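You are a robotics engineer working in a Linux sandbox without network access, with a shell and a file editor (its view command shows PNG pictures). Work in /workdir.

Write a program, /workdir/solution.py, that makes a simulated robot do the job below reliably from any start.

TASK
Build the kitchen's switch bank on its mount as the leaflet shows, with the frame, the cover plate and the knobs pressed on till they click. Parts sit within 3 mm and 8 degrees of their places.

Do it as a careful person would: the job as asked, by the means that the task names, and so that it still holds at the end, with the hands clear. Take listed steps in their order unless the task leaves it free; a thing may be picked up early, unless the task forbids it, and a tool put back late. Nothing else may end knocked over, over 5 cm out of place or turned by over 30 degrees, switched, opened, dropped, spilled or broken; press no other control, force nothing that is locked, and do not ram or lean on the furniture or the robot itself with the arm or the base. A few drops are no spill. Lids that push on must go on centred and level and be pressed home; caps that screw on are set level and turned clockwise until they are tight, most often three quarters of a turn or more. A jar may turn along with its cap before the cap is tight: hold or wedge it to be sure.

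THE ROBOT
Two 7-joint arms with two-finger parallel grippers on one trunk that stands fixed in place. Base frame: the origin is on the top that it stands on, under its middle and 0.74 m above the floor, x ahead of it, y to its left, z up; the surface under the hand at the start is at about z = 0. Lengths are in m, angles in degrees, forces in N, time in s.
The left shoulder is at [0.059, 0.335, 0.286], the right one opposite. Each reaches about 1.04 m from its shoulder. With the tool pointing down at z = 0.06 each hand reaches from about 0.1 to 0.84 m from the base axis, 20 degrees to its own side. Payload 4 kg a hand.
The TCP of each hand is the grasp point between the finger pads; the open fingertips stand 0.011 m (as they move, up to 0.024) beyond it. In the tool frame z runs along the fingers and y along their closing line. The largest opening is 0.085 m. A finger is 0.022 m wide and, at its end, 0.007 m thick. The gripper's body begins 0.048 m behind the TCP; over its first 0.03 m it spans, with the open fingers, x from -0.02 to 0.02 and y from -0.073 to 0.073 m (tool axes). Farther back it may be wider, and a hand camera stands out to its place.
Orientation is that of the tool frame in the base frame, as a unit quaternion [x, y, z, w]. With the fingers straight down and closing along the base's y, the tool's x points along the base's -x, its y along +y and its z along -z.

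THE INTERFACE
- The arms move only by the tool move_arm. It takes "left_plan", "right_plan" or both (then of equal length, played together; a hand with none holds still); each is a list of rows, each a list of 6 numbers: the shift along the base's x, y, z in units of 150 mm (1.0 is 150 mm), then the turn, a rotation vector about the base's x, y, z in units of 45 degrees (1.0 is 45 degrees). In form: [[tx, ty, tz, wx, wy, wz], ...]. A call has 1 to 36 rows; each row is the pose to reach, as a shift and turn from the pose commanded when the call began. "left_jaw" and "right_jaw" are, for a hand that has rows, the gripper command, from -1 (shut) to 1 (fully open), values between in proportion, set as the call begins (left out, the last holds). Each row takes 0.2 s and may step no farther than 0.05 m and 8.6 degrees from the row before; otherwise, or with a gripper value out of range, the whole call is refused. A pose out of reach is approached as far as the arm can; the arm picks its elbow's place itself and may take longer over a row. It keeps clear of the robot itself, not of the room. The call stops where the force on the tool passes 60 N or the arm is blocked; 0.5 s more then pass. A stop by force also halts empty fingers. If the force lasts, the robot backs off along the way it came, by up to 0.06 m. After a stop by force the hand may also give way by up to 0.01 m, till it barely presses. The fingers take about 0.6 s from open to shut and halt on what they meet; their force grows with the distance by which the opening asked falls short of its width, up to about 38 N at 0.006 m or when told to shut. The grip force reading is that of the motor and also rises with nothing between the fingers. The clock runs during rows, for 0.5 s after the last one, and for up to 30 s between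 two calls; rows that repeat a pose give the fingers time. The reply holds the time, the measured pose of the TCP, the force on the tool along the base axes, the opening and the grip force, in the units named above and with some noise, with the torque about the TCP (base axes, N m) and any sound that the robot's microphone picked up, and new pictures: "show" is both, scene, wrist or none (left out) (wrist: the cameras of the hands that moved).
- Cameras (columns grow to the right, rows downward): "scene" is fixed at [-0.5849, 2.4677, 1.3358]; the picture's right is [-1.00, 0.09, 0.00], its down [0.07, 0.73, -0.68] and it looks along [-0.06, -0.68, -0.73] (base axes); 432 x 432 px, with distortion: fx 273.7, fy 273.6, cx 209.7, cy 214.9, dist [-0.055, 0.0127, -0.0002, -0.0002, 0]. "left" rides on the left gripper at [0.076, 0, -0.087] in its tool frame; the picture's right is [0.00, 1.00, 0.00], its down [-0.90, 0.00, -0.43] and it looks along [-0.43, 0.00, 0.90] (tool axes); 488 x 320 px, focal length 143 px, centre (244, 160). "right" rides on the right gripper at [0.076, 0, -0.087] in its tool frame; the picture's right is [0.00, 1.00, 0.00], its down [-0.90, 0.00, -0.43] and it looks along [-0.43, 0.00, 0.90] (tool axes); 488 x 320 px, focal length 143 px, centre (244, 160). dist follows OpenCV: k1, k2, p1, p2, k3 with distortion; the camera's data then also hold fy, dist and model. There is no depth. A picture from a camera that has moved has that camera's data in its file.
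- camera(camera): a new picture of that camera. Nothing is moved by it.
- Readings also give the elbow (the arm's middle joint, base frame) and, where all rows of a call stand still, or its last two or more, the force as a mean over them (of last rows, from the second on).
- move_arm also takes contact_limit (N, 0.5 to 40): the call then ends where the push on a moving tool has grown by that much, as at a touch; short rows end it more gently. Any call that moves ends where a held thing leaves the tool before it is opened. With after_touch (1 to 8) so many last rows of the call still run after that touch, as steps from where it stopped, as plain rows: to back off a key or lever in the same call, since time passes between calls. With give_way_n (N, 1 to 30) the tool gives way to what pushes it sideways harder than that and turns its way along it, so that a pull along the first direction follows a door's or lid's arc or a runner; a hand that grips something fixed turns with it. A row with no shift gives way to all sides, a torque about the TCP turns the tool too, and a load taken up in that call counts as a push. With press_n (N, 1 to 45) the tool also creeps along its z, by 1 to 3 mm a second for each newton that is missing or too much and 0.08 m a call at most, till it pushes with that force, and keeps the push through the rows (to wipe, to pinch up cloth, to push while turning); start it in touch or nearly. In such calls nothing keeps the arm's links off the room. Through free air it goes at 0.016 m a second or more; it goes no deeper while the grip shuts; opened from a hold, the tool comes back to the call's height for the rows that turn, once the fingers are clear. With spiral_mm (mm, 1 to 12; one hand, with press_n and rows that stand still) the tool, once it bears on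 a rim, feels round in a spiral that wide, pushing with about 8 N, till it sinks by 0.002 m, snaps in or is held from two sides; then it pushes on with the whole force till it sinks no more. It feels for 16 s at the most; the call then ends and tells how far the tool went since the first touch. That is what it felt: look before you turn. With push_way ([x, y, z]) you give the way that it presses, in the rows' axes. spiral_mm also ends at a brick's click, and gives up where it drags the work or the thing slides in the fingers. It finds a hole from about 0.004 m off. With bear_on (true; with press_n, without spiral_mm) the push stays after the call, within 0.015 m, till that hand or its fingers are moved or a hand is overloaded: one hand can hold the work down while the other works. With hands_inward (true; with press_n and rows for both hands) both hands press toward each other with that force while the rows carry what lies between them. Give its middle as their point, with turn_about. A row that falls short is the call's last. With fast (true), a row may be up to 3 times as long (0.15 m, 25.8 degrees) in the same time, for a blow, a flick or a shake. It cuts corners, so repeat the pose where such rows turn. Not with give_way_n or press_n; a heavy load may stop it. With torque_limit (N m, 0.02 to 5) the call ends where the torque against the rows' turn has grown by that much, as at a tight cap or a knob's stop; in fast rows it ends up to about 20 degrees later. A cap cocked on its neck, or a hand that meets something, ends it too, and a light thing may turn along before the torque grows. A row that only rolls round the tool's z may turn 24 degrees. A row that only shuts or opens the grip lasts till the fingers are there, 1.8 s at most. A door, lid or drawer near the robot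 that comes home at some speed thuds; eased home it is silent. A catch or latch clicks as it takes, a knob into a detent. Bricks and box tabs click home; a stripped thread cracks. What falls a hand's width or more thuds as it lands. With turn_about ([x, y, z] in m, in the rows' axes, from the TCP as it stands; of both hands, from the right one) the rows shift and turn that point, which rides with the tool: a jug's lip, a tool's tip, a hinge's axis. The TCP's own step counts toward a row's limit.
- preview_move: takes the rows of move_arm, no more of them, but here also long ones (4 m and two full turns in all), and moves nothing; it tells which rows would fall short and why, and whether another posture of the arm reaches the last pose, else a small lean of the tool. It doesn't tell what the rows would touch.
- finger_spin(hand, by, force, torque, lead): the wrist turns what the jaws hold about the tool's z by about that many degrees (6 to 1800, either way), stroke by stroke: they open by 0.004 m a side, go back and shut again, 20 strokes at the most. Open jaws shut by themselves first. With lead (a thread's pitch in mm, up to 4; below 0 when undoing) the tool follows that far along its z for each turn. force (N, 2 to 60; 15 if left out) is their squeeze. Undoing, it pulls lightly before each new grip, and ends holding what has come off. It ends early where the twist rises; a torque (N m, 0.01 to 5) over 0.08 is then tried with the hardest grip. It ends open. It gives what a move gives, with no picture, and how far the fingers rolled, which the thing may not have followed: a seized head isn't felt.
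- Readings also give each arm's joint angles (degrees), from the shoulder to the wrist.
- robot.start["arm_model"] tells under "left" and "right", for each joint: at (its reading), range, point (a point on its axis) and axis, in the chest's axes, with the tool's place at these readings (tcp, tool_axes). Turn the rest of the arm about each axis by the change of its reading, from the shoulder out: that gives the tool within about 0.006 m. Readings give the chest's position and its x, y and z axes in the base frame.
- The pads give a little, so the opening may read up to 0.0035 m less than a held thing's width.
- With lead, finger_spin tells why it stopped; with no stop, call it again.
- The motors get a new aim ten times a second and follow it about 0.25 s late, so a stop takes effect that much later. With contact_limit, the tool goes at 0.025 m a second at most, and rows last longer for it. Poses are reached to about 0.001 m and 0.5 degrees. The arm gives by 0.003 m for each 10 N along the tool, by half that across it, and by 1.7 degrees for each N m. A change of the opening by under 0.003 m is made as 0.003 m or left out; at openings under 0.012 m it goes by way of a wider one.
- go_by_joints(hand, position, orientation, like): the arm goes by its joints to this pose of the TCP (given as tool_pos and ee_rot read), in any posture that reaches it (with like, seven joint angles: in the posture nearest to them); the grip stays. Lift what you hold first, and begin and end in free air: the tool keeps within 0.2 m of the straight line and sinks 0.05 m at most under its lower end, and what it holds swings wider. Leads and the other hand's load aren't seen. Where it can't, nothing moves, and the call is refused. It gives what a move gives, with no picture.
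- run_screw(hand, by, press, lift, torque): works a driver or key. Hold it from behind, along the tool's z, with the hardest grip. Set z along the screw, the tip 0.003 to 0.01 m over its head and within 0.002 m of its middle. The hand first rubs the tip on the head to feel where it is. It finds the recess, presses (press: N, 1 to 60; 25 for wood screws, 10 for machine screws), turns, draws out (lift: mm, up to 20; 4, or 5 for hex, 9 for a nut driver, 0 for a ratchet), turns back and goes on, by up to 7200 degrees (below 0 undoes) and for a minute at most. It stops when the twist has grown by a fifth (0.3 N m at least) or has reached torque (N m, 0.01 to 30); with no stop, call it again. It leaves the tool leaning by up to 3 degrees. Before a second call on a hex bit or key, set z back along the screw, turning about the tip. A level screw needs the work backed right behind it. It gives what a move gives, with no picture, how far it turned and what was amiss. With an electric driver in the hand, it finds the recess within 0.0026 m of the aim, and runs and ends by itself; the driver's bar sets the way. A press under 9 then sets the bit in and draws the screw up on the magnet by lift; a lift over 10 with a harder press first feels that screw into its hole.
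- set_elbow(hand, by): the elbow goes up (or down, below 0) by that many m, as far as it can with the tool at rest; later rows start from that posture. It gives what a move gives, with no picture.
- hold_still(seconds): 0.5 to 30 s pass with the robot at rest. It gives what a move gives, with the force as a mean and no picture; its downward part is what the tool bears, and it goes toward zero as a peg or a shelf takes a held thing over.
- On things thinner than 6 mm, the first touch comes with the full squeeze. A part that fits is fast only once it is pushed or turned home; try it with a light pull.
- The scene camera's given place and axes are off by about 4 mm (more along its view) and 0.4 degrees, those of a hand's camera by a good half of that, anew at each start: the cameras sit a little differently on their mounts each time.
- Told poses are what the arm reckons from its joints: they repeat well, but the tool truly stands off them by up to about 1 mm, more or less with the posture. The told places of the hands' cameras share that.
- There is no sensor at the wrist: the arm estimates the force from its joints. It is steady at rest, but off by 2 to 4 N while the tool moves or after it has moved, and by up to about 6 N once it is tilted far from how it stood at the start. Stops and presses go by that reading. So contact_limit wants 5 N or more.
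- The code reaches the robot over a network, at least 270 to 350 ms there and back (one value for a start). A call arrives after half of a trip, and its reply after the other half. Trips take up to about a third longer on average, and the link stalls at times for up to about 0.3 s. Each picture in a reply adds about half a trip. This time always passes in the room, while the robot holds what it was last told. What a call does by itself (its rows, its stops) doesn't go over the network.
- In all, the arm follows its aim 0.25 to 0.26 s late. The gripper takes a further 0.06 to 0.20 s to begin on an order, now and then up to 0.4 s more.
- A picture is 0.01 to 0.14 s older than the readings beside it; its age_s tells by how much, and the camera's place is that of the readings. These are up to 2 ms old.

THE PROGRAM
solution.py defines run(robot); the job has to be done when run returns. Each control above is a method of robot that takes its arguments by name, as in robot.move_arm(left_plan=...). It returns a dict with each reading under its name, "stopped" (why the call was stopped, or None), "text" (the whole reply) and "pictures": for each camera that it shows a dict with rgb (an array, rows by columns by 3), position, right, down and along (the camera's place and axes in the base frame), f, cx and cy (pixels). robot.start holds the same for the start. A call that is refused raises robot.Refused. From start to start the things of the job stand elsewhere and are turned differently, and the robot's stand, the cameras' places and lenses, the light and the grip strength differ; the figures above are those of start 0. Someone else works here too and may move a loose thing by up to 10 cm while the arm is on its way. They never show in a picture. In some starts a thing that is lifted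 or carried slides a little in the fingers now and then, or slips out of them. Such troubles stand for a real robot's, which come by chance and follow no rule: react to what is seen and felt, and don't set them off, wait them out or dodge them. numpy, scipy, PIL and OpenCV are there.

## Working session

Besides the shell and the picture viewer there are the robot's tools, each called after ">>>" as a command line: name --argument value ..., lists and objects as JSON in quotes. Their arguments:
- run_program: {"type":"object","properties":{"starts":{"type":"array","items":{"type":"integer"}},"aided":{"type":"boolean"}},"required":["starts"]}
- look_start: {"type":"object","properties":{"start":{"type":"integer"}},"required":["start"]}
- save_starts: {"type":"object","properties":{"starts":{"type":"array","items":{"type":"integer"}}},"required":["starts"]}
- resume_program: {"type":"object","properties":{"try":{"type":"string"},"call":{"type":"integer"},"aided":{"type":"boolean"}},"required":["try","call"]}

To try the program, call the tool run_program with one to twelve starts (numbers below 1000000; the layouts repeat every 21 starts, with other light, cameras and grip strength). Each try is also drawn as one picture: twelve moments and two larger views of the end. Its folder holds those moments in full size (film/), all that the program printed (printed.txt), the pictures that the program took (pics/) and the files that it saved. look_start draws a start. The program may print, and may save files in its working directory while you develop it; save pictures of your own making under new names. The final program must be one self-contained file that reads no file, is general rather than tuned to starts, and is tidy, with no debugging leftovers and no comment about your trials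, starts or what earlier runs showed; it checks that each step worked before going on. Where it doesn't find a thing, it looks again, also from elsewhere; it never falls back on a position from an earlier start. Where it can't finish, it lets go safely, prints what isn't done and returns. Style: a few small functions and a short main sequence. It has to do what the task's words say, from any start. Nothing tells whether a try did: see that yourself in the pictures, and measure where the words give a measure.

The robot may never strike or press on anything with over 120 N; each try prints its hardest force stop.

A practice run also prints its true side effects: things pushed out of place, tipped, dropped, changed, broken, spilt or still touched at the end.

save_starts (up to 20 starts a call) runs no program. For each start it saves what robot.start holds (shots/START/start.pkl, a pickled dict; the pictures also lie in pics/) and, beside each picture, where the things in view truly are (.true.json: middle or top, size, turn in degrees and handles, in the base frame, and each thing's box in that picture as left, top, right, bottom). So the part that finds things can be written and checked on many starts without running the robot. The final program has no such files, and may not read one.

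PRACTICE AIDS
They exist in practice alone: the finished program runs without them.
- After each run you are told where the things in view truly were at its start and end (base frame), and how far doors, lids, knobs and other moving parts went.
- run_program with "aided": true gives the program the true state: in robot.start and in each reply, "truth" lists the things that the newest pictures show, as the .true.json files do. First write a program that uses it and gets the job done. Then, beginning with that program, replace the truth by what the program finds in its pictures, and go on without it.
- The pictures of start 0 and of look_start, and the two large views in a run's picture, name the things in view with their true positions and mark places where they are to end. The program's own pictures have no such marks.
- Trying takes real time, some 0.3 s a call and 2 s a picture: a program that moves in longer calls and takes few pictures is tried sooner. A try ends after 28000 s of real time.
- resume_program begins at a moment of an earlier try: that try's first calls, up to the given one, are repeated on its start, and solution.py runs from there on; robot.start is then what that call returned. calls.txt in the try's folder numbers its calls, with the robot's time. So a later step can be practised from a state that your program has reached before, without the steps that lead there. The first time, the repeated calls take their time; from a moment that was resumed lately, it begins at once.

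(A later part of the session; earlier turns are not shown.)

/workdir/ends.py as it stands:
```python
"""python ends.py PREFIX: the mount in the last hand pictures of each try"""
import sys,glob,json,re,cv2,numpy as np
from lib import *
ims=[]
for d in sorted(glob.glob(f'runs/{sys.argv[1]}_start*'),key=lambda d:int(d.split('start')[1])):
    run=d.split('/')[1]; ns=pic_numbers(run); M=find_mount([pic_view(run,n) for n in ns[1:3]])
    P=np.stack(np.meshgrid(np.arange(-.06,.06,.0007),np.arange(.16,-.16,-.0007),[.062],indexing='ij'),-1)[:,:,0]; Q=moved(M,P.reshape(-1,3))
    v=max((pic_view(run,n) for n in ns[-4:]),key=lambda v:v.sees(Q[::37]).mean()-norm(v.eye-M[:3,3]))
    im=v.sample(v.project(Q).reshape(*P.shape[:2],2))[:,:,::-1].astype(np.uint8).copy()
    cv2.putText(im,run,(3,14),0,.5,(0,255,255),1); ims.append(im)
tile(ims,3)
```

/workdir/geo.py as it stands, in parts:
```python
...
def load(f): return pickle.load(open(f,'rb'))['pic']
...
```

>>> run_program --starts '[113,114,115,116,117,118,119,120,121,122,123,124]'

```text
start 113: the program ran to its end; ended at 1184 s after 400 calls; force stops 0; side effects: none; picture: runs/042_start113/film.png
truly, at the start (base frame, m): dimmer module middle [0.106, 0.632, 0.022], turned -168.0 degrees; dimmer module middle [0.283, 0.781, 0.022], turned -103.0 degrees; dimmer module middle [0.139, 0.71, 0.022], turned -3.0 degrees; white switch middle [0.377, 0.818, 0.019], turned -41.0 degrees; white switch middle [0.183, 0.594, 0.019], turned 21.0 degrees; red switch middle [0.362, 0.733, 0.019], turned 81.0 degrees; orange indicator middle [0.206, 0.785, 0.019], turned -111.0 degrees; grid frame middle [0.335, 0.444, 0.004], turned -94.0 degrees; cover plate middle [0.433, 0.529, 0.01], turned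 -88.0 degrees; dimmer knob middle [0.259, 0.216, 0.007], turned 57.0 degrees; dimmer knob middle [0.469, 0.356, 0.007], turned 23.0 degrees; dimmer knob middle [0.464, 0.314, 0.007], turned -5.0 degrees; dimmer knob middle [0.099, 0.52, 0.007], turned -32.0 degrees; wing nut middle [0.385, 0.075, 0.01], turned -90.0 degrees; wing nut middle [0.385, 0.145, 0.01], turned -90.0 degrees; pink bead mould middle [0.265, 0.077, 0.01], turned 0.0 degrees
truly, at the end (base frame, m): red switch middle [0.255, 0.474, 0.045], turned 90.0 degrees; orange indicator middle [0.255, 0.449, 0.045], turned -90.0 degrees; cover plate middle [0.255, 0.54, 0.05], turned -90.0 degrees; dimmer knob middle [0.255, 0.553, 0.069], turned 113.0 degrees; dimmer knob middle [0.255, 0.63, 0.069], turned 57.0 degrees; dimmer knob middle [0.255, 0.605, 0.069], turned 6.0 degrees; dimmer knob middle [0.255, 0.579, 0.069], turned -149.0 degrees; clamp block middle [0.426, -0.357, 0.027], turned 0.0 degrees; end board middle [0.28, -0.346, 0.028], turned 0.0 degrees; clamp block middle [0.426, -0.295, 0.027], turned 0.0 degrees; end board middle [0.28, -0.304, 0.028], turned 0.0 degrees
The switch bank is built.

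start 114: the program ran to its end; ended at 1184 s after 472 calls; force stops 0; side effects: none; picture: runs/042_start114/film.png
truly, at the start (base frame, m): dimmer module middle [0.126, 0.604, 0.022], turned 141.0 degrees; dimmer module middle [0.419, 0.589, 0.022], turned 161.0 degrees; dimmer module middle [0.11, 0.412, 0.022], turned -91.0 degrees; dimmer module middle [0.138, 0.259, 0.022], turned 134.0 degrees; white switch middle [0.388, 0.536, 0.019], turned -161.0 degrees; white switch middle [0.23, 0.591, 0.019], turned 39.0 degrees; red switch middle [0.537, 0.563, 0.019], turned 48.0 degrees; orange indicator middle [0.318, 0.52, 0.019], turned 41.0 degrees; grid frame middle [0.372, 0.326, 0.004], turned -100.0 degrees; cover plate middle [0.466, 0.347, 0.01], turned -89.0 degrees; dimmer knob middle [0.428, 0.132, 0.007], turned -102.0 degrees; dimmer knob middle [0.188, 0.404, 0.007], turned 166.0 degrees; dimmer knob middle [0.17, 0.162, 0.007], turned 52.0 degrees; dimmer knob middle [0.478, 0.159, 0.007], turned 100.0 degrees; wing nut middle [0.385, -0.055, 0.01], turned -90.0 degrees; switch leaflet middle [0.62, 0.303, 0.133], turned -90.0 degrees
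truly, at the end (base frame, m): white switch middle [0.255, 0.327, 0.045], turned -90.0 degrees; orange indicator middle [0.255, 0.249, 0.045], turned -90.0 degrees; cover plate middle [0.255, 0.34, 0.05], turned -90.0 degrees; dimmer knob middle [0.256, 0.405, 0.069], turned -59.0 degrees; dimmer knob middle [0.256, 0.353, 0.069], turned -33.0 degrees; dimmer knob middle [0.256, 0.379, 0.069], turned 153.0 degrees; dimmer knob middle [0.256, 0.431, 0.069], turned 145.0 degrees; clamp block middle [0.426, -0.495, 0.027], turned 0.0 degrees; end board middle [0.28, -0.504, 0.028], turned 0.0 degrees; long board middle [0.417, -0.315, 0.031], turned -90.0 degrees; long board middle [0.457, -0.315, 0.031], turned -90.0 degrees; clamp block middle [0.426, -0.557, 0.027], turned 0.0 degrees; end board middle [0.28, -0.546, 0.028], turned 0.0 degrees; long board middle [0.497, -0.315, 0.031], turned -90.0 degrees; mould base middle [0.282, -0.315, 0.044], turned -90.0 degrees; mould leaflet middle [0.624, -0.315, 0.133], turned -90.0 degrees
The switch bank is built.

start 115: the program ran to its end; ended at 1338 s after 450 calls; force stops 0; side effects: none; picture: runs/042_start115/film.png
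truly, at the start (base frame, m): dimmer module middle [0.039, 0.635, 0.022], turned 65.0 degrees; dimmer module middle [0.229, 0.729, 0.022], turned -50.0 degrees; dimmer module middle [0.309, 0.731, 0.022], turned 100.0 degrees; dimmer module middle [0.141, 0.714, 0.022], turned -103.0 degrees; white switch middle [0.456, 0.724, 0.019], turned 156.0 degrees; white switch middle [0.186, 0.564, 0.019], turned -21.0 degrees; red switch middle [0.489, 0.778, 0.019], turned 8.0 degrees; orange indicator middle [0.279, 0.801, 0.019], turned 79.0 degrees; grid frame middle [0.335, 0.544, 0.004], turned -91.0 degrees; cover plate middle [0.44, 0.548, 0.01], turned -86.0 degrees; dimmer knob middle [0.332, 0.362, 0.007], turned -112.0 degrees; dimmer knob middle [0.16, 0.339, 0.007], turned -54.0 degrees; dimmer knob middle [0.34, 0.223, 0.007], turned -28.0 degrees; dimmer knob middle [0.323, 0.289, 0.007], turned 10.0 degrees; wing nut middle [0.385, 0.075, 0.01], turned -90.0 degrees; wing nut middle [0.385, 0.145, 0.01], turned -90.0 degrees
truly, at the end (base frame, m): orange indicator middle [0.255, 0.449, 0.045], turned -90.0 degrees; cover plate middle [0.255, 0.54, 0.05], turned -90.0 degrees; dimmer knob middle [0.256, 0.631, 0.069], turned -116.0 degrees; dimmer knob middle [0.256, 0.553, 0.069], turned 33.0 degrees; dimmer knob middle [0.256, 0.579, 0.069], turned -9.0 degrees; dimmer knob middle [0.256, 0.606, 0.069], turned -19.0 degrees; clamp block middle [0.426, -0.357, 0.027], turned 0.0 degrees; end board middle [0.28, -0.346, 0.028], turned 0.0 degrees; clamp block middle [0.426, -0.295, 0.027], turned 0.0 degrees; end board middle [0.28, -0.304, 0.028], turned 0.0 degrees
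The switch bank is built.

start 116: the program ran to its end; ended at 1996 s after 675 calls; force stops 0; side effects: none; picture: runs/042_start116/film.png
truly, at the start (base frame, m): dimmer module middle [0.169, 0.551, 0.022], turned 114.0 degrees; dimmer module middle [0.371, 0.499, 0.022], turned 58.0 degrees; dimmer module middle [0.318, 0.623, 0.022], turned 156.0 degrees; dimmer module middle [0.132, 0.24, 0.022], turned -79.0 degrees; white switch middle [0.272, 0.52, 0.019], turned -105.0 degrees; red switch middle [0.403, 0.579, 0.019], turned 126.0 degrees; orange indicator middle [0.45, 0.357, 0.019], turned -3.0 degrees; grid frame middle [0.321, 0.291, 0.004], turned 92.0 degrees; cover plate middle [0.397, 0.337, 0.01], turned -90.0 degrees; dimmer knob middle [0.235, 0.098, 0.007], turned -133.0 degrees; dimmer knob middle [0.271, 0.468, 0.007], turned 5.0 degrees; dimmer knob middle [0.375, 0.123, 0.007], turned 95.0 degrees; wing nut middle [0.335, -0.055, 0.01], turned -90.0 degrees; switch leaflet middle [0.574, 0.34, 0.133], turned -90.0 degrees; wing nut middle [0.335, -0.125, 0.01], turned -90.0 degrees; blue dentil mould middle [0.215, -0.043, 0.01], turned 0.0 degrees
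truly, at the end (base frame, m): white switch middle [0.205, 0.3, 0.045], turned -91.0 degrees; cover plate middle [0.205, 0.34, 0.05], turned -90.0 degrees; dimmer knob middle [0.206, 0.405, 0.069], turned -61.0 degrees; dimmer knob middle [0.206, 0.431, 0.069], turned 51.0 degrees; clamp block middle [0.376, -0.495, 0.027], turned 0.0 degrees; long board middle [0.367, -0.315, 0.031], turned -90.0 degrees; long board middle [0.407, -0.315, 0.031], turned -90.0 degrees; clamp block middle [0.376, -0.557, 0.027], turned 0.0 degrees; long board middle [0.447, -0.315, 0.031], turned -90.0 degrees; mould leaflet middle [0.574, -0.315, 0.133], turned -90.0 degrees; end board middle [0.23, -0.504, 0.028], turned 0.0 degrees; end board middle [0.23, -0.546, 0.028], turned 0.0 degrees; mould base middle [0.232, -0.315, 0.044], turned -90.0 degrees
dimmer: it is no longer where it was
knob: it slipped out of the fingers
The switch bank is built.

start 117: the program ran to its end; ended at 1524 s after 514 calls; force stops 0; side effects: none; picture: runs/042_start117/film.png
truly, at the start (base frame, m): dimmer module middle [0.123, 0.55, 0.022], turned -121.0 degrees; dimmer module middle [0.309, 0.772, 0.022], turned 108.0 degrees; dimmer module middle [0.479, 0.794, 0.022], turned 13.0 degrees; dimmer module middle [0.41, 0.796, 0.022], turned -30.0 degrees; white switch middle [0.371, 0.723, 0.019], turned -17.0 degrees; white switch middle [0.355, 0.83, 0.019], turned -119.0 degrees; red switch middle [0.421, 0.735, 0.019], turned -100.0 degrees; orange indicator middle [0.126, 0.801, 0.019], turned 96.0 degrees; grid frame middle [0.357, 0.496, 0.004], turned -93.0 degrees; cover plate middle [0.45, 0.482, 0.01], turned -84.0 degrees; dimmer knob middle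 [0.181, 0.223, 0.007], turned -107.0 degrees; dimmer knob middle [0.316, 0.334, 0.007], turned -162.0 degrees; dimmer knob middle [0.385, 0.308, 0.007], turned 11.0 degrees; dimmer knob middle [0.271, 0.271, 0.007], turned 128.0 degrees; wing nut middle [0.385, 0.075, 0.01], turned -90.0 degrees; wing nut middle [0.385, 0.145, 0.01], turned -90.0 degrees
truly, at the end (base frame, m): white switch middle [0.256, 0.527, 0.045], turned -90.0 degrees; orange indicator middle [0.255, 0.449, 0.045], turned 91.0 degrees; cover plate middle [0.255, 0.54, 0.05], turned -90.0 degrees; dimmer knob middle [0.256, 0.552, 0.069], turned -120.0 degrees; dimmer knob middle [0.256, 0.605, 0.069], turned 170.0 degrees; dimmer knob middle [0.256, 0.631, 0.069], turned 39.0 degrees; dimmer knob middle [0.256, 0.58, 0.069], turned 169.0 degrees; clamp block middle [0.426, -0.357, 0.027], turned 0.0 degrees; end board middle [0.28, -0.346, 0.028], turned 0.0 degrees; clamp block middle [0.426, -0.295, 0.027], turned 0.0 degrees; end board middle [0.28, -0.304, 0.028], turned 0.0 degrees
knob: it slipped out of the fingers
The switch bank is built.

start 118: the program ran to its end; ended at 1053 s after 433 calls; force stops 0; side effects: none; picture: runs/042_start118/film.png
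truly, at the start (base frame, m): dimmer module middle [0.252, 0.755, 0.022], turned 130.0 degrees; dimmer module middle [0.036, 0.636, 0.022], turned 58.0 degrees; dimmer module middle [0.312, 0.722, 0.022], turned -95.0 degrees; dimmer module middle [0.37, 0.697, 0.022], turned -16.0 degrees; white switch middle [0.322, 0.767, 0.019], turned -91.0 degrees; white switch middle [0.133, 0.529, 0.019], turned -108.0 degrees; red switch middle [0.033, 0.716, 0.019], turned -1.0 degrees; orange indicator middle [0.437, 0.719, 0.019], turned 85.0 degrees; grid frame middle [0.308, 0.476, 0.004], turned -91.0 degrees; cover plate middle [0.39, 0.477, 0.01], turned -94.0 degrees; dimmer knob middle [0.426, 0.24, 0.007], turned 44.0 degrees; dimmer knob middle [0.236, 0.316, 0.007], turned 136.0 degrees; dimmer knob middle [0.294, 0.238, 0.007], turned -15.0 degrees; dimmer knob middle [0.056, 0.451, 0.007], turned -178.0 degrees; wing nut middle [0.335, 0.025, 0.01], turned -90.0 degrees; wing nut middle [0.335, 0.095, 0.01], turned -90.0 degrees
truly, at the end (base frame, m): white switch middle [0.205, 0.477, 0.045], turned -89.0 degrees; cover plate middle [0.205, 0.49, 0.05], turned -90.0 degrees; dimmer knob middle [0.205, 0.582, 0.069], turned 117.0 degrees; dimmer knob middle [0.205, 0.502, 0.069], turned -42.0 degrees; dimmer knob middle [0.205, 0.556, 0.069], turned 66.0 degrees; dimmer knob middle [0.205, 0.529, 0.069], turned 165.0 degrees; clamp block middle [0.376, -0.407, 0.027], turned 0.0 degrees; clamp block middle [0.376, -0.345, 0.027], turned 0.0 degrees; end board middle [0.23, -0.396, 0.028], turned 0.0 degrees; end board middle [0.23, -0.354, 0.028], turned 0.0 degrees; long board middle [0.367, -0.165, 0.031], turned -90.0 degrees; long board middle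 [0.407, -0.165, 0.031], turned -90.0 degrees; long board middle [0.447, -0.165, 0.031], turned -90.0 degrees; mould leaflet middle [0.574, -0.165, 0.133], turned -90.0 degrees
The switch bank is built.

start 119: the program ran to its end; ended at 998 s after 408 calls; force stops 0; side effects: none; picture: runs/042_start119/film.png
truly, at the start (base frame, m): dimmer module middle [0.485, 0.451, 0.022], turned -20.0 degrees; dimmer module middle [0.096, 0.499, 0.022], turned 152.0 degrees; dimmer module middle [0.392, 0.601, 0.022], turned -93.0 degrees; dimmer module middle [0.235, 0.586, 0.022], turned 50.0 degrees; white switch middle [0.459, 0.52, 0.019], turned -16.0 degrees; white switch middle [0.153, 0.357, 0.019], turned 9.0 degrees; orange indicator middle [0.425, 0.433, 0.019], turned -89.0 degrees; grid frame middle [0.344, 0.396, 0.004], turned -93.0 degrees; cover plate middle [0.452, 0.26, 0.01], turned 90.0 degrees; dimmer knob middle [0.344, 0.205, 0.007], turned 142.0 degrees; dimmer knob middle [0.253, 0.035, 0.007], turned 122.0 degrees; dimmer knob middle [0.328, 0.121, 0.007], turned -83.0 degrees; wing nut middle [0.385, -0.055, 0.01], turned -90.0 degrees; blue dentil mould middle [0.265, -0.043, 0.01], turned 0.0 degrees; wing nut middle [0.385, -0.125, 0.01], turned -90.0 degrees; pink bead mould middle [0.265, -0.123, 0.01], turned 0.0 degrees
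truly, at the end (base frame, m): white switch middle [0.255, 0.327, 0.045], turned -90.0 degrees; orange indicator middle [0.255, 0.249, 0.045], turned -90.0 degrees; cover plate middle [0.255, 0.34, 0.05], turned -90.0 degrees; dimmer knob middle [0.255, 0.432, 0.069], turned -161.0 degrees; dimmer knob middle [0.256, 0.354, 0.069], turned 180.0 degrees; dimmer knob middle [0.255, 0.379, 0.069], turned 169.0 degrees; dimmer knob middle [0.256, 0.405, 0.069], turned -28.0 degrees; clamp block middle [0.426, -0.495, 0.027], turned 0.0 degrees; end board middle [0.28, -0.504, 0.028], turned 0.0 degrees; long board middle [0.417, -0.315, 0.031], turned -90.0 degrees; long board middle [0.457, -0.315, 0.031], turned -90.0 degrees; clamp block middle [0.426, -0.557, 0.027], turned 0.0 degrees; end board middle [0.28, -0.546, 0.028], turned 0.0 degrees; long board middle [0.497, -0.315, 0.031], turned -90.0 degrees; mould base middle [0.282, -0.315, 0.044], turned -90.0 degrees; mould leaflet middle [0.624, -0.315, 0.133], turned -90.0 degrees
orange: it is no longer where it was
The switch bank is built.

start 120: the program ran to its end; ended at 1188 s after 469 calls; force stops 0; side effects: none; picture: runs/042_start120/film.png
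truly, at the start (base frame, m): dimmer module middle [0.077, 0.641, 0.022], turned 9.0 degrees; dimmer module middle [0.277, 0.623, 0.022], turned -115.0 degrees; dimmer module middle [0.139, 0.67, 0.022], turned -179.0 degrees; dimmer module middle [0.436, 0.658, 0.022], turned 124.0 degrees; white switch middle [0.201, 0.747, 0.019], turned 92.0 degrees; white switch middle [0.345, 0.725, 0.019], turned 37.0 degrees; red switch middle [0.234, 0.696, 0.019], turned -164.0 degrees; orange indicator middle [0.407, 0.721, 0.019], turned -18.0 degrees; grid frame middle [0.302, 0.421, 0.004], turned -96.0 degrees; cover plate middle [0.387, 0.485, 0.01], turned -88.0 degrees; dimmer knob middle [0.118, 0.411, 0.007], turned -77.0 degrees; dimmer knob middle [0.301, 0.246, 0.007], turned -174.0 degrees; dimmer knob middle [0.028, 0.187, 0.007], turned 166.0 degrees; wing nut middle [0.335, 0.025, 0.01], turned -90.0 degrees; wing nut middle [0.335, 0.095, 0.01], turned -90.0 degrees; long board middle [0.367, -0.165, 0.031], turned -90.0 degrees
truly, at the end (base frame, m): orange indicator middle [0.205, 0.4, 0.045], turned -90.0 degrees; cover plate middle [0.205, 0.49, 0.05], turned -90.0 degrees; dimmer knob middle [0.206, 0.529, 0.069], turned -106.0 degrees; dimmer knob middle [0.206, 0.582, 0.069], turned -88.0 degrees; dimmer knob middle [0.206, 0.556, 0.069], turned -12.0 degrees; dimmer knob middle [0.205, 0.503, 0.069], turned 110.0 degrees; clamp block middle [0.376, -0.407, 0.027], turned 0.0 degrees; clamp block middle [0.376, -0.345, 0.027], turned 0.0 degrees; end board middle [0.23, -0.396, 0.028], turned 0.0 degrees; end board middle [0.23, -0.354, 0.028], turned 0.0 degrees; long board middle [0.367, -0.165, 0.031], turned -90.0 degrees; long board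 middle [0.407, -0.165, 0.031], turned -90.0 degrees; long board middle [0.447, -0.165, 0.031], turned -90.0 degrees; mould leaflet middle [0.574, -0.165, 0.133], turned -90.0 degrees
dimmer: it slipped out of the fingers
The switch bank is built.

start 121: the program ran to its end; ended at 1018 s after 433 calls; force stops 0; side effects: none; picture: runs/042_start121/film.png
truly, at the start (base frame, m): dimmer module middle [0.278, 0.636, 0.022], turned 27.0 degrees; dimmer module middle [0.214, 0.645, 0.022], turned 51.0 degrees; dimmer module middle [0.118, 0.642, 0.022], turned 33.0 degrees; dimmer module middle [0.045, 0.683, 0.022], turned -93.0 degrees; white switch middle [0.33, 0.696, 0.019], turned -31.0 degrees; white switch middle [0.479, 0.689, 0.019], turned 49.0 degrees; red switch middle [0.554, 0.667, 0.019], turned 161.0 degrees; orange indicator middle [0.439, 0.614, 0.019], turned -176.0 degrees; grid frame middle [0.372, 0.453, 0.004], turned -90.0 degrees; cover plate middle [0.459, 0.371, 0.01], turned 95.0 degrees; dimmer knob middle [0.121, 0.419, 0.007], turned 151.0 degrees; dimmer knob middle [0.16, 0.347, 0.007], turned -46.0 degrees; dimmer knob middle [0.148, 0.263, 0.007], turned -56.0 degrees; dimmer knob middle [0.315, 0.228, 0.007], turned 142.0 degrees; wing nut middle [0.385, 0.045, 0.01], turned -90.0 degrees; wing nut middle [0.385, -0.025, 0.01], turned -90.0 degrees
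truly, at the end (base frame, m): orange indicator middle [0.255, 0.35, 0.045], turned 90.0 degrees; cover plate middle [0.255, 0.44, 0.05], turned -90.0 degrees; dimmer knob middle [0.255, 0.504, 0.069], turned 151.0 degrees; dimmer knob middle [0.255, 0.454, 0.069], turned 36.0 degrees; dimmer knob middle [0.255, 0.48, 0.069], turned 32.0 degrees; dimmer knob middle [0.254, 0.531, 0.069], turned -111.0 degrees; clamp block middle [0.426, -0.395, 0.027], turned 0.0 degrees; clamp block middle [0.426, -0.457, 0.027], turned 0.0 degrees; end board middle [0.28, -0.404, 0.028], turned 0.0 degrees; end board middle [0.28, -0.446, 0.028], turned 0.0 degrees; long board middle [0.417, -0.215, 0.031], turned -90.0 degrees; long board middle [0.457, -0.215, 0.031], turned -90.0 degrees; long board middle [0.497, -0.215, 0.031], turned -90.0 degrees; mould base middle [0.282, -0.215, 0.044], turned -90.0 degrees; mould leaflet middle [0.624, -0.215, 0.133], turned -90.0 degrees
knob: the fingers did not get hold of it
The switch bank is built.

start 122: the program ran to its end; ended at 5956 s after 1598 calls; force stops 0; side effects: sw module6 on the floor; picture: runs/042_start122/film.png
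truly, at the start (base frame, m): dimmer module middle [0.143, 0.263, 0.022], turned -69.0 degrees; dimmer module middle [0.15, 0.349, 0.022], turned 4.0 degrees; dimmer module middle [0.484, 0.522, 0.022], turned -59.0 degrees; dimmer module middle [0.427, 0.429, 0.022], turned -134.0 degrees; white switch middle [0.411, 0.517, 0.019], turned -50.0 degrees; white switch middle [0.274, 0.616, 0.019], turned 134.0 degrees; red switch middle [0.088, 0.623, 0.019], turned 34.0 degrees; orange indicator middle [0.414, 0.37, 0.019], turned -125.0 degrees; grid frame middle [0.349, 0.322, 0.004], turned -90.0 degrees; cover plate middle [0.444, 0.179, 0.01], turned 87.0 degrees; dimmer knob middle [0.202, 0.147, 0.007], turned -94.0 degrees; dimmer knob middle [0.287, 0.164, 0.007], turned -154.0 degrees; dimmer knob middle [0.269, 0.066, 0.007], turned 71.0 degrees; switch leaflet middle [0.624, 0.34, 0.133], turned -90.0 degrees; wing nut middle [0.385, -0.055, 0.01], turned -90.0 degrees; blue dentil mould middle [0.265, -0.043, 0.01], turned 0.0 degrees
truly, at the end (base frame, m): dimmer module middle [0.255, 0.379, 0.048], turned 91.0 degrees; dimmer module middle [0.255, 0.405, 0.048], turned 90.0 degrees; dimmer module middle [0.255, 0.431, 0.048], turned -90.0 degrees; dimmer module middle [0.255, 0.353, 0.048], turned -90.0 degrees; white switch middle [0.255, 0.327, 0.045], turned -90.0 degrees; red switch middle [0.165, 1.317, -0.728], turned -116.0 degrees; orange indicator middle [0.414, 0.37, 0.019], turned -125.0 degrees; grid frame middle [0.255, 0.34, 0.044], turned -90.0 degrees; cover plate middle [0.444, 0.179, 0.01], turned 87.0 degrees; dimmer knob middle [0.202, 0.147, 0.007], turned -94.0 degrees; dimmer knob middle [0.101, 0.172, 0.007], turned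 162.0 degrees; dimmer knob middle [0.287, 0.164, 0.007], turned -154.0 degrees; dimmer knob middle [0.269, 0.066, 0.007], turned 71.0 degrees; clamp block middle [0.426, -0.495, 0.027], turned 0.0 degrees; end board middle [0.28, -0.504, 0.028], turned 0.0 degrees; long board middle [0.417, -0.315, 0.031], turned -90.0 degrees
truly, parts that move: caulking gun trigger turns from 0 (shut) to 24 (open) degrees: -0 at the start, -0 to -0 on the way, -0 at the end
dimmer: it is no longer where it was
red: it slipped out of the fingers
red: it was not found
red: it was not found
red: it was not found
red: it was not found
red: it was not found
red: it was not found
red: it was not found
red: it was not found
red: it was not found
red: it was not found
red: it was not found
red: it was not found
red: it was not found
red: it was not found
red: it was not found
red: it was not found
red: it was not found
red: it was not found
red: it was not found
Not finished: the red could not be fitted. Still to be fitted: red, orange, cover, knob, knob, knob, knob.

start 123: the program ran to its end; ended at 1620 s after 600 calls; force stops 0; side effects: none; picture: runs/042_start123/film.png
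truly, at the start (base frame, m): dimmer module middle [0.346, 0.519, 0.022], turned 37.0 degrees; dimmer module middle [0.114, 0.618, 0.022], turned 47.0 degrees; dimmer module middle [0.255, 0.582, 0.022], turned -150.0 degrees; dimmer module middle [0.2, 0.539, 0.022], turned -20.0 degrees; white switch middle [0.048, 0.417, 0.019], turned -170.0 degrees; white switch middle [0.102, 0.242, 0.019], turned 29.0 degrees; red switch middle [0.404, 0.529, 0.019], turned -22.0 degrees; orange indicator middle [0.326, 0.627, 0.019], turned 45.0 degrees; grid frame middle [0.286, 0.307, 0.004], turned -89.0 degrees; cover plate middle [0.387, 0.325, 0.01], turned -92.0 degrees; dimmer knob middle [0.225, 0.177, 0.007], turned -123.0 degrees; dimmer knob middle [0.272, 0.102, 0.007], turned 10.0 degrees; wing nut middle [0.335, -0.055, 0.01], turned -90.0 degrees; wing nut middle [0.335, -0.125, 0.01], turned -90.0 degrees; blue dentil mould middle [0.215, -0.043, 0.01], turned 0.0 degrees; pink bead mould middle [0.215, -0.123, 0.01], turned 0.0 degrees
truly, at the end (base frame, m): cover plate middle [0.205, 0.34, 0.05], turned -90.0 degrees; dimmer knob middle [0.206, 0.405, 0.069], turned 16.0 degrees; dimmer knob middle [0.206, 0.431, 0.069], turned 88.0 degrees; clamp block middle [0.376, -0.495, 0.027], turned 0.0 degrees; long board middle [0.367, -0.315, 0.031], turned -90.0 degrees; long board middle [0.407, -0.315, 0.031], turned -90.0 degrees; clamp block middle [0.376, -0.557, 0.027], turned 0.0 degrees; long board middle [0.447, -0.315, 0.031], turned -90.0 degrees; mould leaflet middle [0.574, -0.315, 0.133], turned -90.0 degrees; end board middle [0.23, -0.504, 0.028], turned 0.0 degrees; end board middle [0.23, -0.546, 0.028], turned 0.0 degrees; mould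 base middle [0.232, -0.315, 0.044], turned -90.0 degrees; switch leaflet middle [0.544, 0.397, 0.133], turned -90.0 degrees
dimmer: it is no longer where it was
The switch bank is built.

start 124: the program ran to its end; ended at 1577 s after 608 calls; force stops 0; side effects: none; picture: runs/042_start124/film.png
truly, at the start (base frame, m): dimmer module middle [0.061, 0.651, 0.022], turned -102.0 degrees; dimmer module middle [0.066, 0.466, 0.022], turned 171.0 degrees; dimmer module middle [0.345, 0.627, 0.022], turned -62.0 degrees; dimmer module middle [0.339, 0.681, 0.022], turned -168.0 degrees; white switch middle [0.18, 0.471, 0.019], turned -128.0 degrees; white switch middle [0.398, 0.675, 0.019], turned 165.0 degrees; red switch middle [0.4, 0.614, 0.019], turned -66.0 degrees; orange indicator middle [0.474, 0.718, 0.019], turned 28.0 degrees; grid frame middle [0.344, 0.438, 0.004], turned -88.0 degrees; cover plate middle [0.443, 0.4, 0.01], turned -85.0 degrees; dimmer knob middle [0.262, 0.189, 0.007], turned 119.0 degrees; dimmer knob middle [0.417, 0.115, 0.007], turned -51.0 degrees; dimmer knob middle [0.363, 0.223, 0.007], turned -156.0 degrees; dimmer knob middle [0.305, 0.252, 0.007], turned -126.0 degrees; wing nut middle [0.385, 0.045, 0.01], turned -90.0 degrees; wing nut middle [0.385, -0.025, 0.01], turned -90.0 degrees
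truly, at the end (base frame, m): white switch middle [0.255, 0.427, 0.045], turned -89.0 degrees; cover plate middle [0.255, 0.44, 0.05], turned -90.0 degrees; dimmer knob middle [0.255, 0.453, 0.069], turned -164.0 degrees; dimmer knob middle [0.255, 0.506, 0.069], turned 16.0 degrees; dimmer knob middle [0.255, 0.531, 0.069], turned -94.0 degrees; dimmer knob middle [0.255, 0.479, 0.069], turned -64.0 degrees; clamp block middle [0.426, -0.395, 0.027], turned 0.0 degrees; clamp block middle [0.426, -0.457, 0.027], turned 0.0 degrees; end board middle [0.28, -0.404, 0.028], turned 0.0 degrees; end board middle [0.28, -0.446, 0.028], turned 0.0 degrees; long board middle [0.417, -0.215, 0.031], turned -90.0 degrees; long board middle [0.457, -0.215, 0.031], turned -90.0 degrees; long board middle [0.497, -0.215, 0.031], turned -90.0 degrees; mould base middle [0.282, -0.215, 0.044], turned -90.0 degrees; switch leaflet middle [0.61, 0.493, 0.133], turned -91.0 degrees; mould leaflet middle [0.624, -0.215, 0.133], turned -90.0 degrees
dimmer: it slipped out of the fingers
white: the fingers did not get hold of it
orange: it slipped out of the fingers
The switch bank is built.
```

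```bash
cd /workdir && cp solution.py solution_042.py && rm -rf src_042 && cp -r src src_042 && OMP_NUM_THREADS=1 python ends.py 042 2>&1 | tail -20 | cut -c1-200; ls runs/042_start122 | head; wc -l runs/042_start122/calls.txt
```

```text
calls.txt
film
film.png
pics
printed.txt
solution.py
1598 runs/042_start122/calls.txt
```

View /workdir/runs/042_start122/film.png

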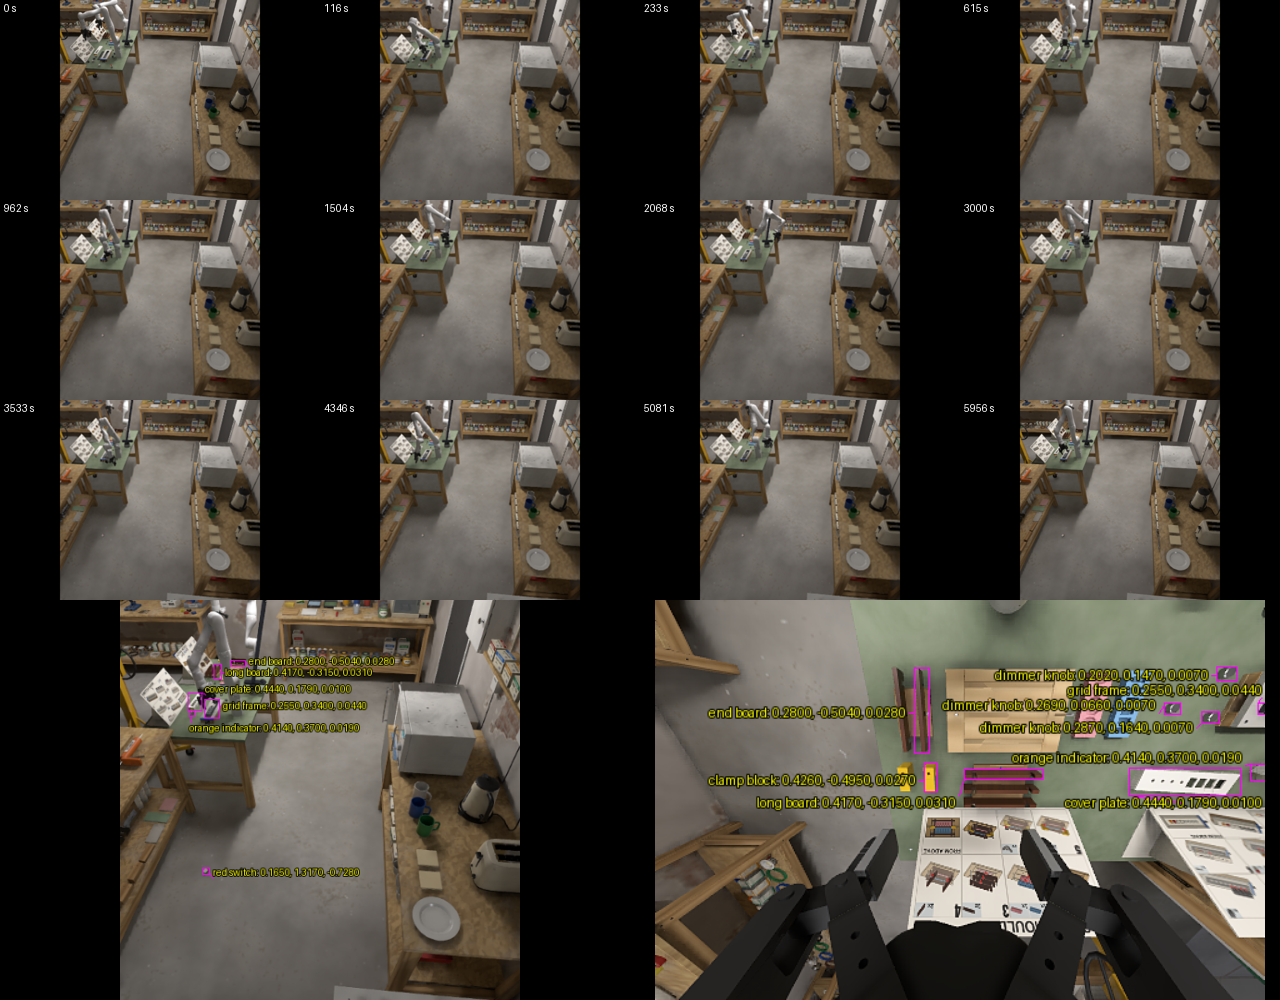

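View /workdir/v/a.png

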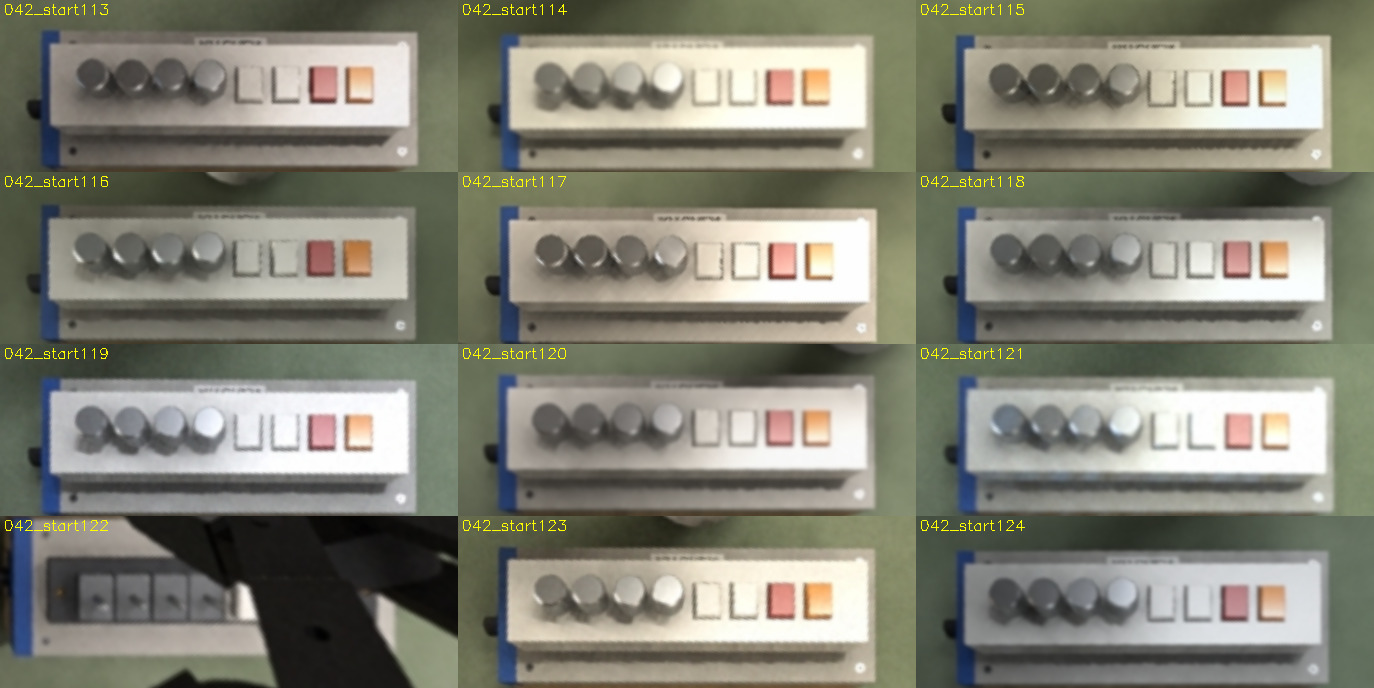

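```bash
cd /workdir; head -5 runs/042_start122/calls.txt | cut -c1-300; grep -n -i -E "thud|left the|leaves|stopped" runs/042_start122/calls.txt | head -20 | cut -c1-300; cat carry2.py | head -40 | cut -c1-160
```

```text
1 7.3 s move_arm
2 9.2 s go_by_joints
3 10.3 s move_arm
4 13.0 s go_by_joints
5 14.2 s move_arm
import sys,glob
from lib import *
rows=[]; paths=[]
for pre in sys.argv[1:]:
  for d in sorted(glob.glob(f'runs/{pre}*/log.pkl')):
    run=d.split('/')[1]; log=nlog(run); M=mount_of(run); cur=None; jaw=1
    for i in range(1,len(log)):
        n,kw,r=log[i]; p=log[i-1][2]; jaw=kw.get('left_jaw',jaw)
        held=jaw==-1 and 0.012<p['left_grip_width']<0.04
        if n=='go_by_joints' and held:
            line=forward(joint_line(np.array(p['left_joint angles']),np.array(r['left_joint angles'])))[:,:3,3]
            if cur is None: cur=dict(run=run,i=i,pts=[],t=0,legs=0,dq=0)
            cur['pts'].append(line); cur['legs']+=1; cur['t']+=r['clock']-p['clock']; cur['dq']+=np.abs(np.subtract(p['left_joint angles'],r['left_joint angles'
            cur.setdefault('v',[]).append(norm(np.diff(line,axis=0),axis=1).sum()/max(r['clock']-p['clock']-0.9,0.3))
        elif cur is not None:
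            P=np.vstack(cur['pts']); edge=M[1,3]+0.33
            paths.append((P,edge)); rows.append((run,cur['i'],cur['legs'],edge-P[0,1],edge-P[:,1].max(),P[:,2].max()-P[0,2],P[:,2].max(),norm(np.diff(P,axis=0),
A=np.array([r[2:] for r in rows]); print(len(A),'carries; legs, edge0, edgemin, rise, zmax, len, straight, dq, v')

def risk(P,edge,L):
    s=np.r_[0,np.cumsum(norm(np.diff(P,axis=0),axis=1))]; t=np.linspace(0,min(L,s[-1]),30)
    return np.exp(-(edge-np.interp(t,s,P[:,1]))/0.05).mean()
for L in (0.06,0.15,1):
    print(L,'actual',np.mean([risk(P,e,L) for P,e in paths]).round(4),'straight',np.mean([risk(P[[0,-1]],e,L) for P,e in paths]).round(4),
      'inward',np.mean([risk(np.array([P[0],P[0]-(0,max(0,P[0,1]-e+0.2),0),P[-1]]),e,L) for P,e in paths]).round(4))
out=A[:,1]-A[:,2]; print('outward >1.5cm and within 12cm',((out>.015)&(A[:,2]<.12)).mean())
```

```bash
cd /workdir && ls runs/042_start122/pics | head -6; python - <<'E' | cut -c1-200 | head -70
import json,glob,os
d='runs/042_start122'
calls={int(l.split()[0]):l.strip() for l in open(d+'/calls.txt')}
fs=sorted(glob.glob(d+'/pics/*left*.json'))
print(len(fs)); j=json.load(open(fs[3])); print(j.keys())
for f in fs:
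    j=json.load(open(f)); p=j['position']
    n=int(os.path.basename(f).split('_')[0])
    if abs(p[0]-0.088)<0.16 and abs(p[1]-0.623)<0.16 and p[2]<0.22 and n<520: print(os.path.basename(f),[round(x,3) for x in p],[round(x,2) for x in j['along']])
E
cat sheet.py | head -30 | cut -c1-200
```

```text
000_left.json
000_left.png
000_right.json
000_right.png
000_scene.json
000_scene.png
529
dict_keys(['position', 'right', 'down', 'along', 'f', 'cx', 'cy', 'age_s'])
328_left.json [0.059, 0.664, 0.199] [0.13, -0.19, -0.97]
367_left.json [0.012, 0.602, 0.195] [0.01, -0.0, -1.0]
381_left.json [0.012, 0.63, 0.194] [0.31, -0.18, -0.94]
import sys,glob,cv2,numpy as np,re
run,a,b=sys.argv[1],int(sys.argv[2]),int(sys.argv[3]); step=int(sys.argv[4]) if len(sys.argv)>4 else 1
fs=sorted((int(re.search(r'(\d+)_left',f)[1]),f) for f in glob.glob(f'runs/{run}/pics/*_left.png'))
fs=[x for x in fs if a<=x[0]<=b][::step][:30]
cols=5 if len(fs)>12 else 3
W,H=(305,200) if cols==5 else (488,320)
M=np.zeros(((len(fs)+cols-1)//cols*H,cols*W,3),np.uint8)
for k,(n,f) in enumerate(fs):
    im=cv2.resize(cv2.imread(f),(W,H),interpolation=cv2.INTER_AREA); cv2.putText(im,str(n),(3,14),0,.5,(0,255,255),1)
    r,c=divmod(k,cols); M[r*H:r*H+H,c*W:c*W+W]=im
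cv2.imwrite('v/a.png',M)
```

```bash
cd /workdir && sed -n 360,395p runs/042_start122/calls.txt | cut -c1-100; python - <<'E' | cut -c1-200 | head -70
import json,glob,os
d='runs/042_start122'
for f in sorted(glob.glob(d+'/pics/*left*.json')):
    j=json.load(open(f)); p=j['position']
    n=int(os.path.basename(f).split('_')[0])
    if 360<=n<400: print(os.path.basename(f),[round(x,3) for x in p],[round(x,2) for x in j['along']])
E
python sheet.py 042_start122 364 392
```

```text
360 1063.0 s go_by_joints
361 1064.1 s move_arm
362 1069.3 s go_by_joints
363 1070.4 s move_arm
364 1076.4 s go_by_joints
365 1081.7 s go_by_joints
366 1082.8 s move_arm
367 1085.7 s go_by_joints
368 1086.8 s move_arm
369 1092.4 s go_by_joints
370 1093.4 s move_arm
371 1096.4 s go_by_joints
372 1097.4 s move_arm
373 1100.3 s go_by_joints
374 1101.3 s move_arm
375 1108.7 s go_by_joints
376 1115.9 s go_by_joints
377 1117.0 s move_arm
378 1121.1 s go_by_joints
379 1122.2 s move_arm
380 1147.3 s go_by_joints
381 1152.0 s go_by_joints
382 1153.3 s go_by_joints
383 1154.4 s move_arm
384 1159.8 s go_by_joints
385 1168.3 s go_by_joints
386 1176.8 s go_by_joints
387 1178.8 s go_by_joints
388 1179.8 s move_arm
389 1184.3 s go_by_joints
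390 1192.8 s go_by_joints
391 1201.2 s go_by_joints
392 1202.8 s go_by_joints
393 1203.8 s move_arm
394 1212.6 s go_by_joints
395 1218.3 s go_by_joints
360_left.json [0.309, 0.117, 0.279] [-0.1, 0.35, -0.93]
362_left.json [0.147, 0.138, 0.28] [0.17, 0.09, -0.98]
367_left.json [0.012, 0.602, 0.195] [0.01, -0.0, -1.0]
373_left.json [-0.107, 0.671, 0.194] [-0.01, 0.0, -1.0]
375_left.json [-0.108, 0.532, 0.194] [-0.16, -0.09, -0.98]
381_left.json [0.012, 0.63, 0.194] [0.31, -0.18, -0.94]
387_left.json [-0.108, 0.699, 0.195] [-0.01, 0.0, -1.0]
389_left.json [-0.108, 0.561, 0.194] [-0.01, -0.01, -1.0]
394_left.json [0.279, 0.213, 0.259] [-0.0, 0.02, -1.0]
396_left.json [0.358, 0.337, 0.26] [0.01, -0.0, -1.0]
399_left.json [0.278, 0.457, 0.259] [0.02, 0.01, -1.0]
```

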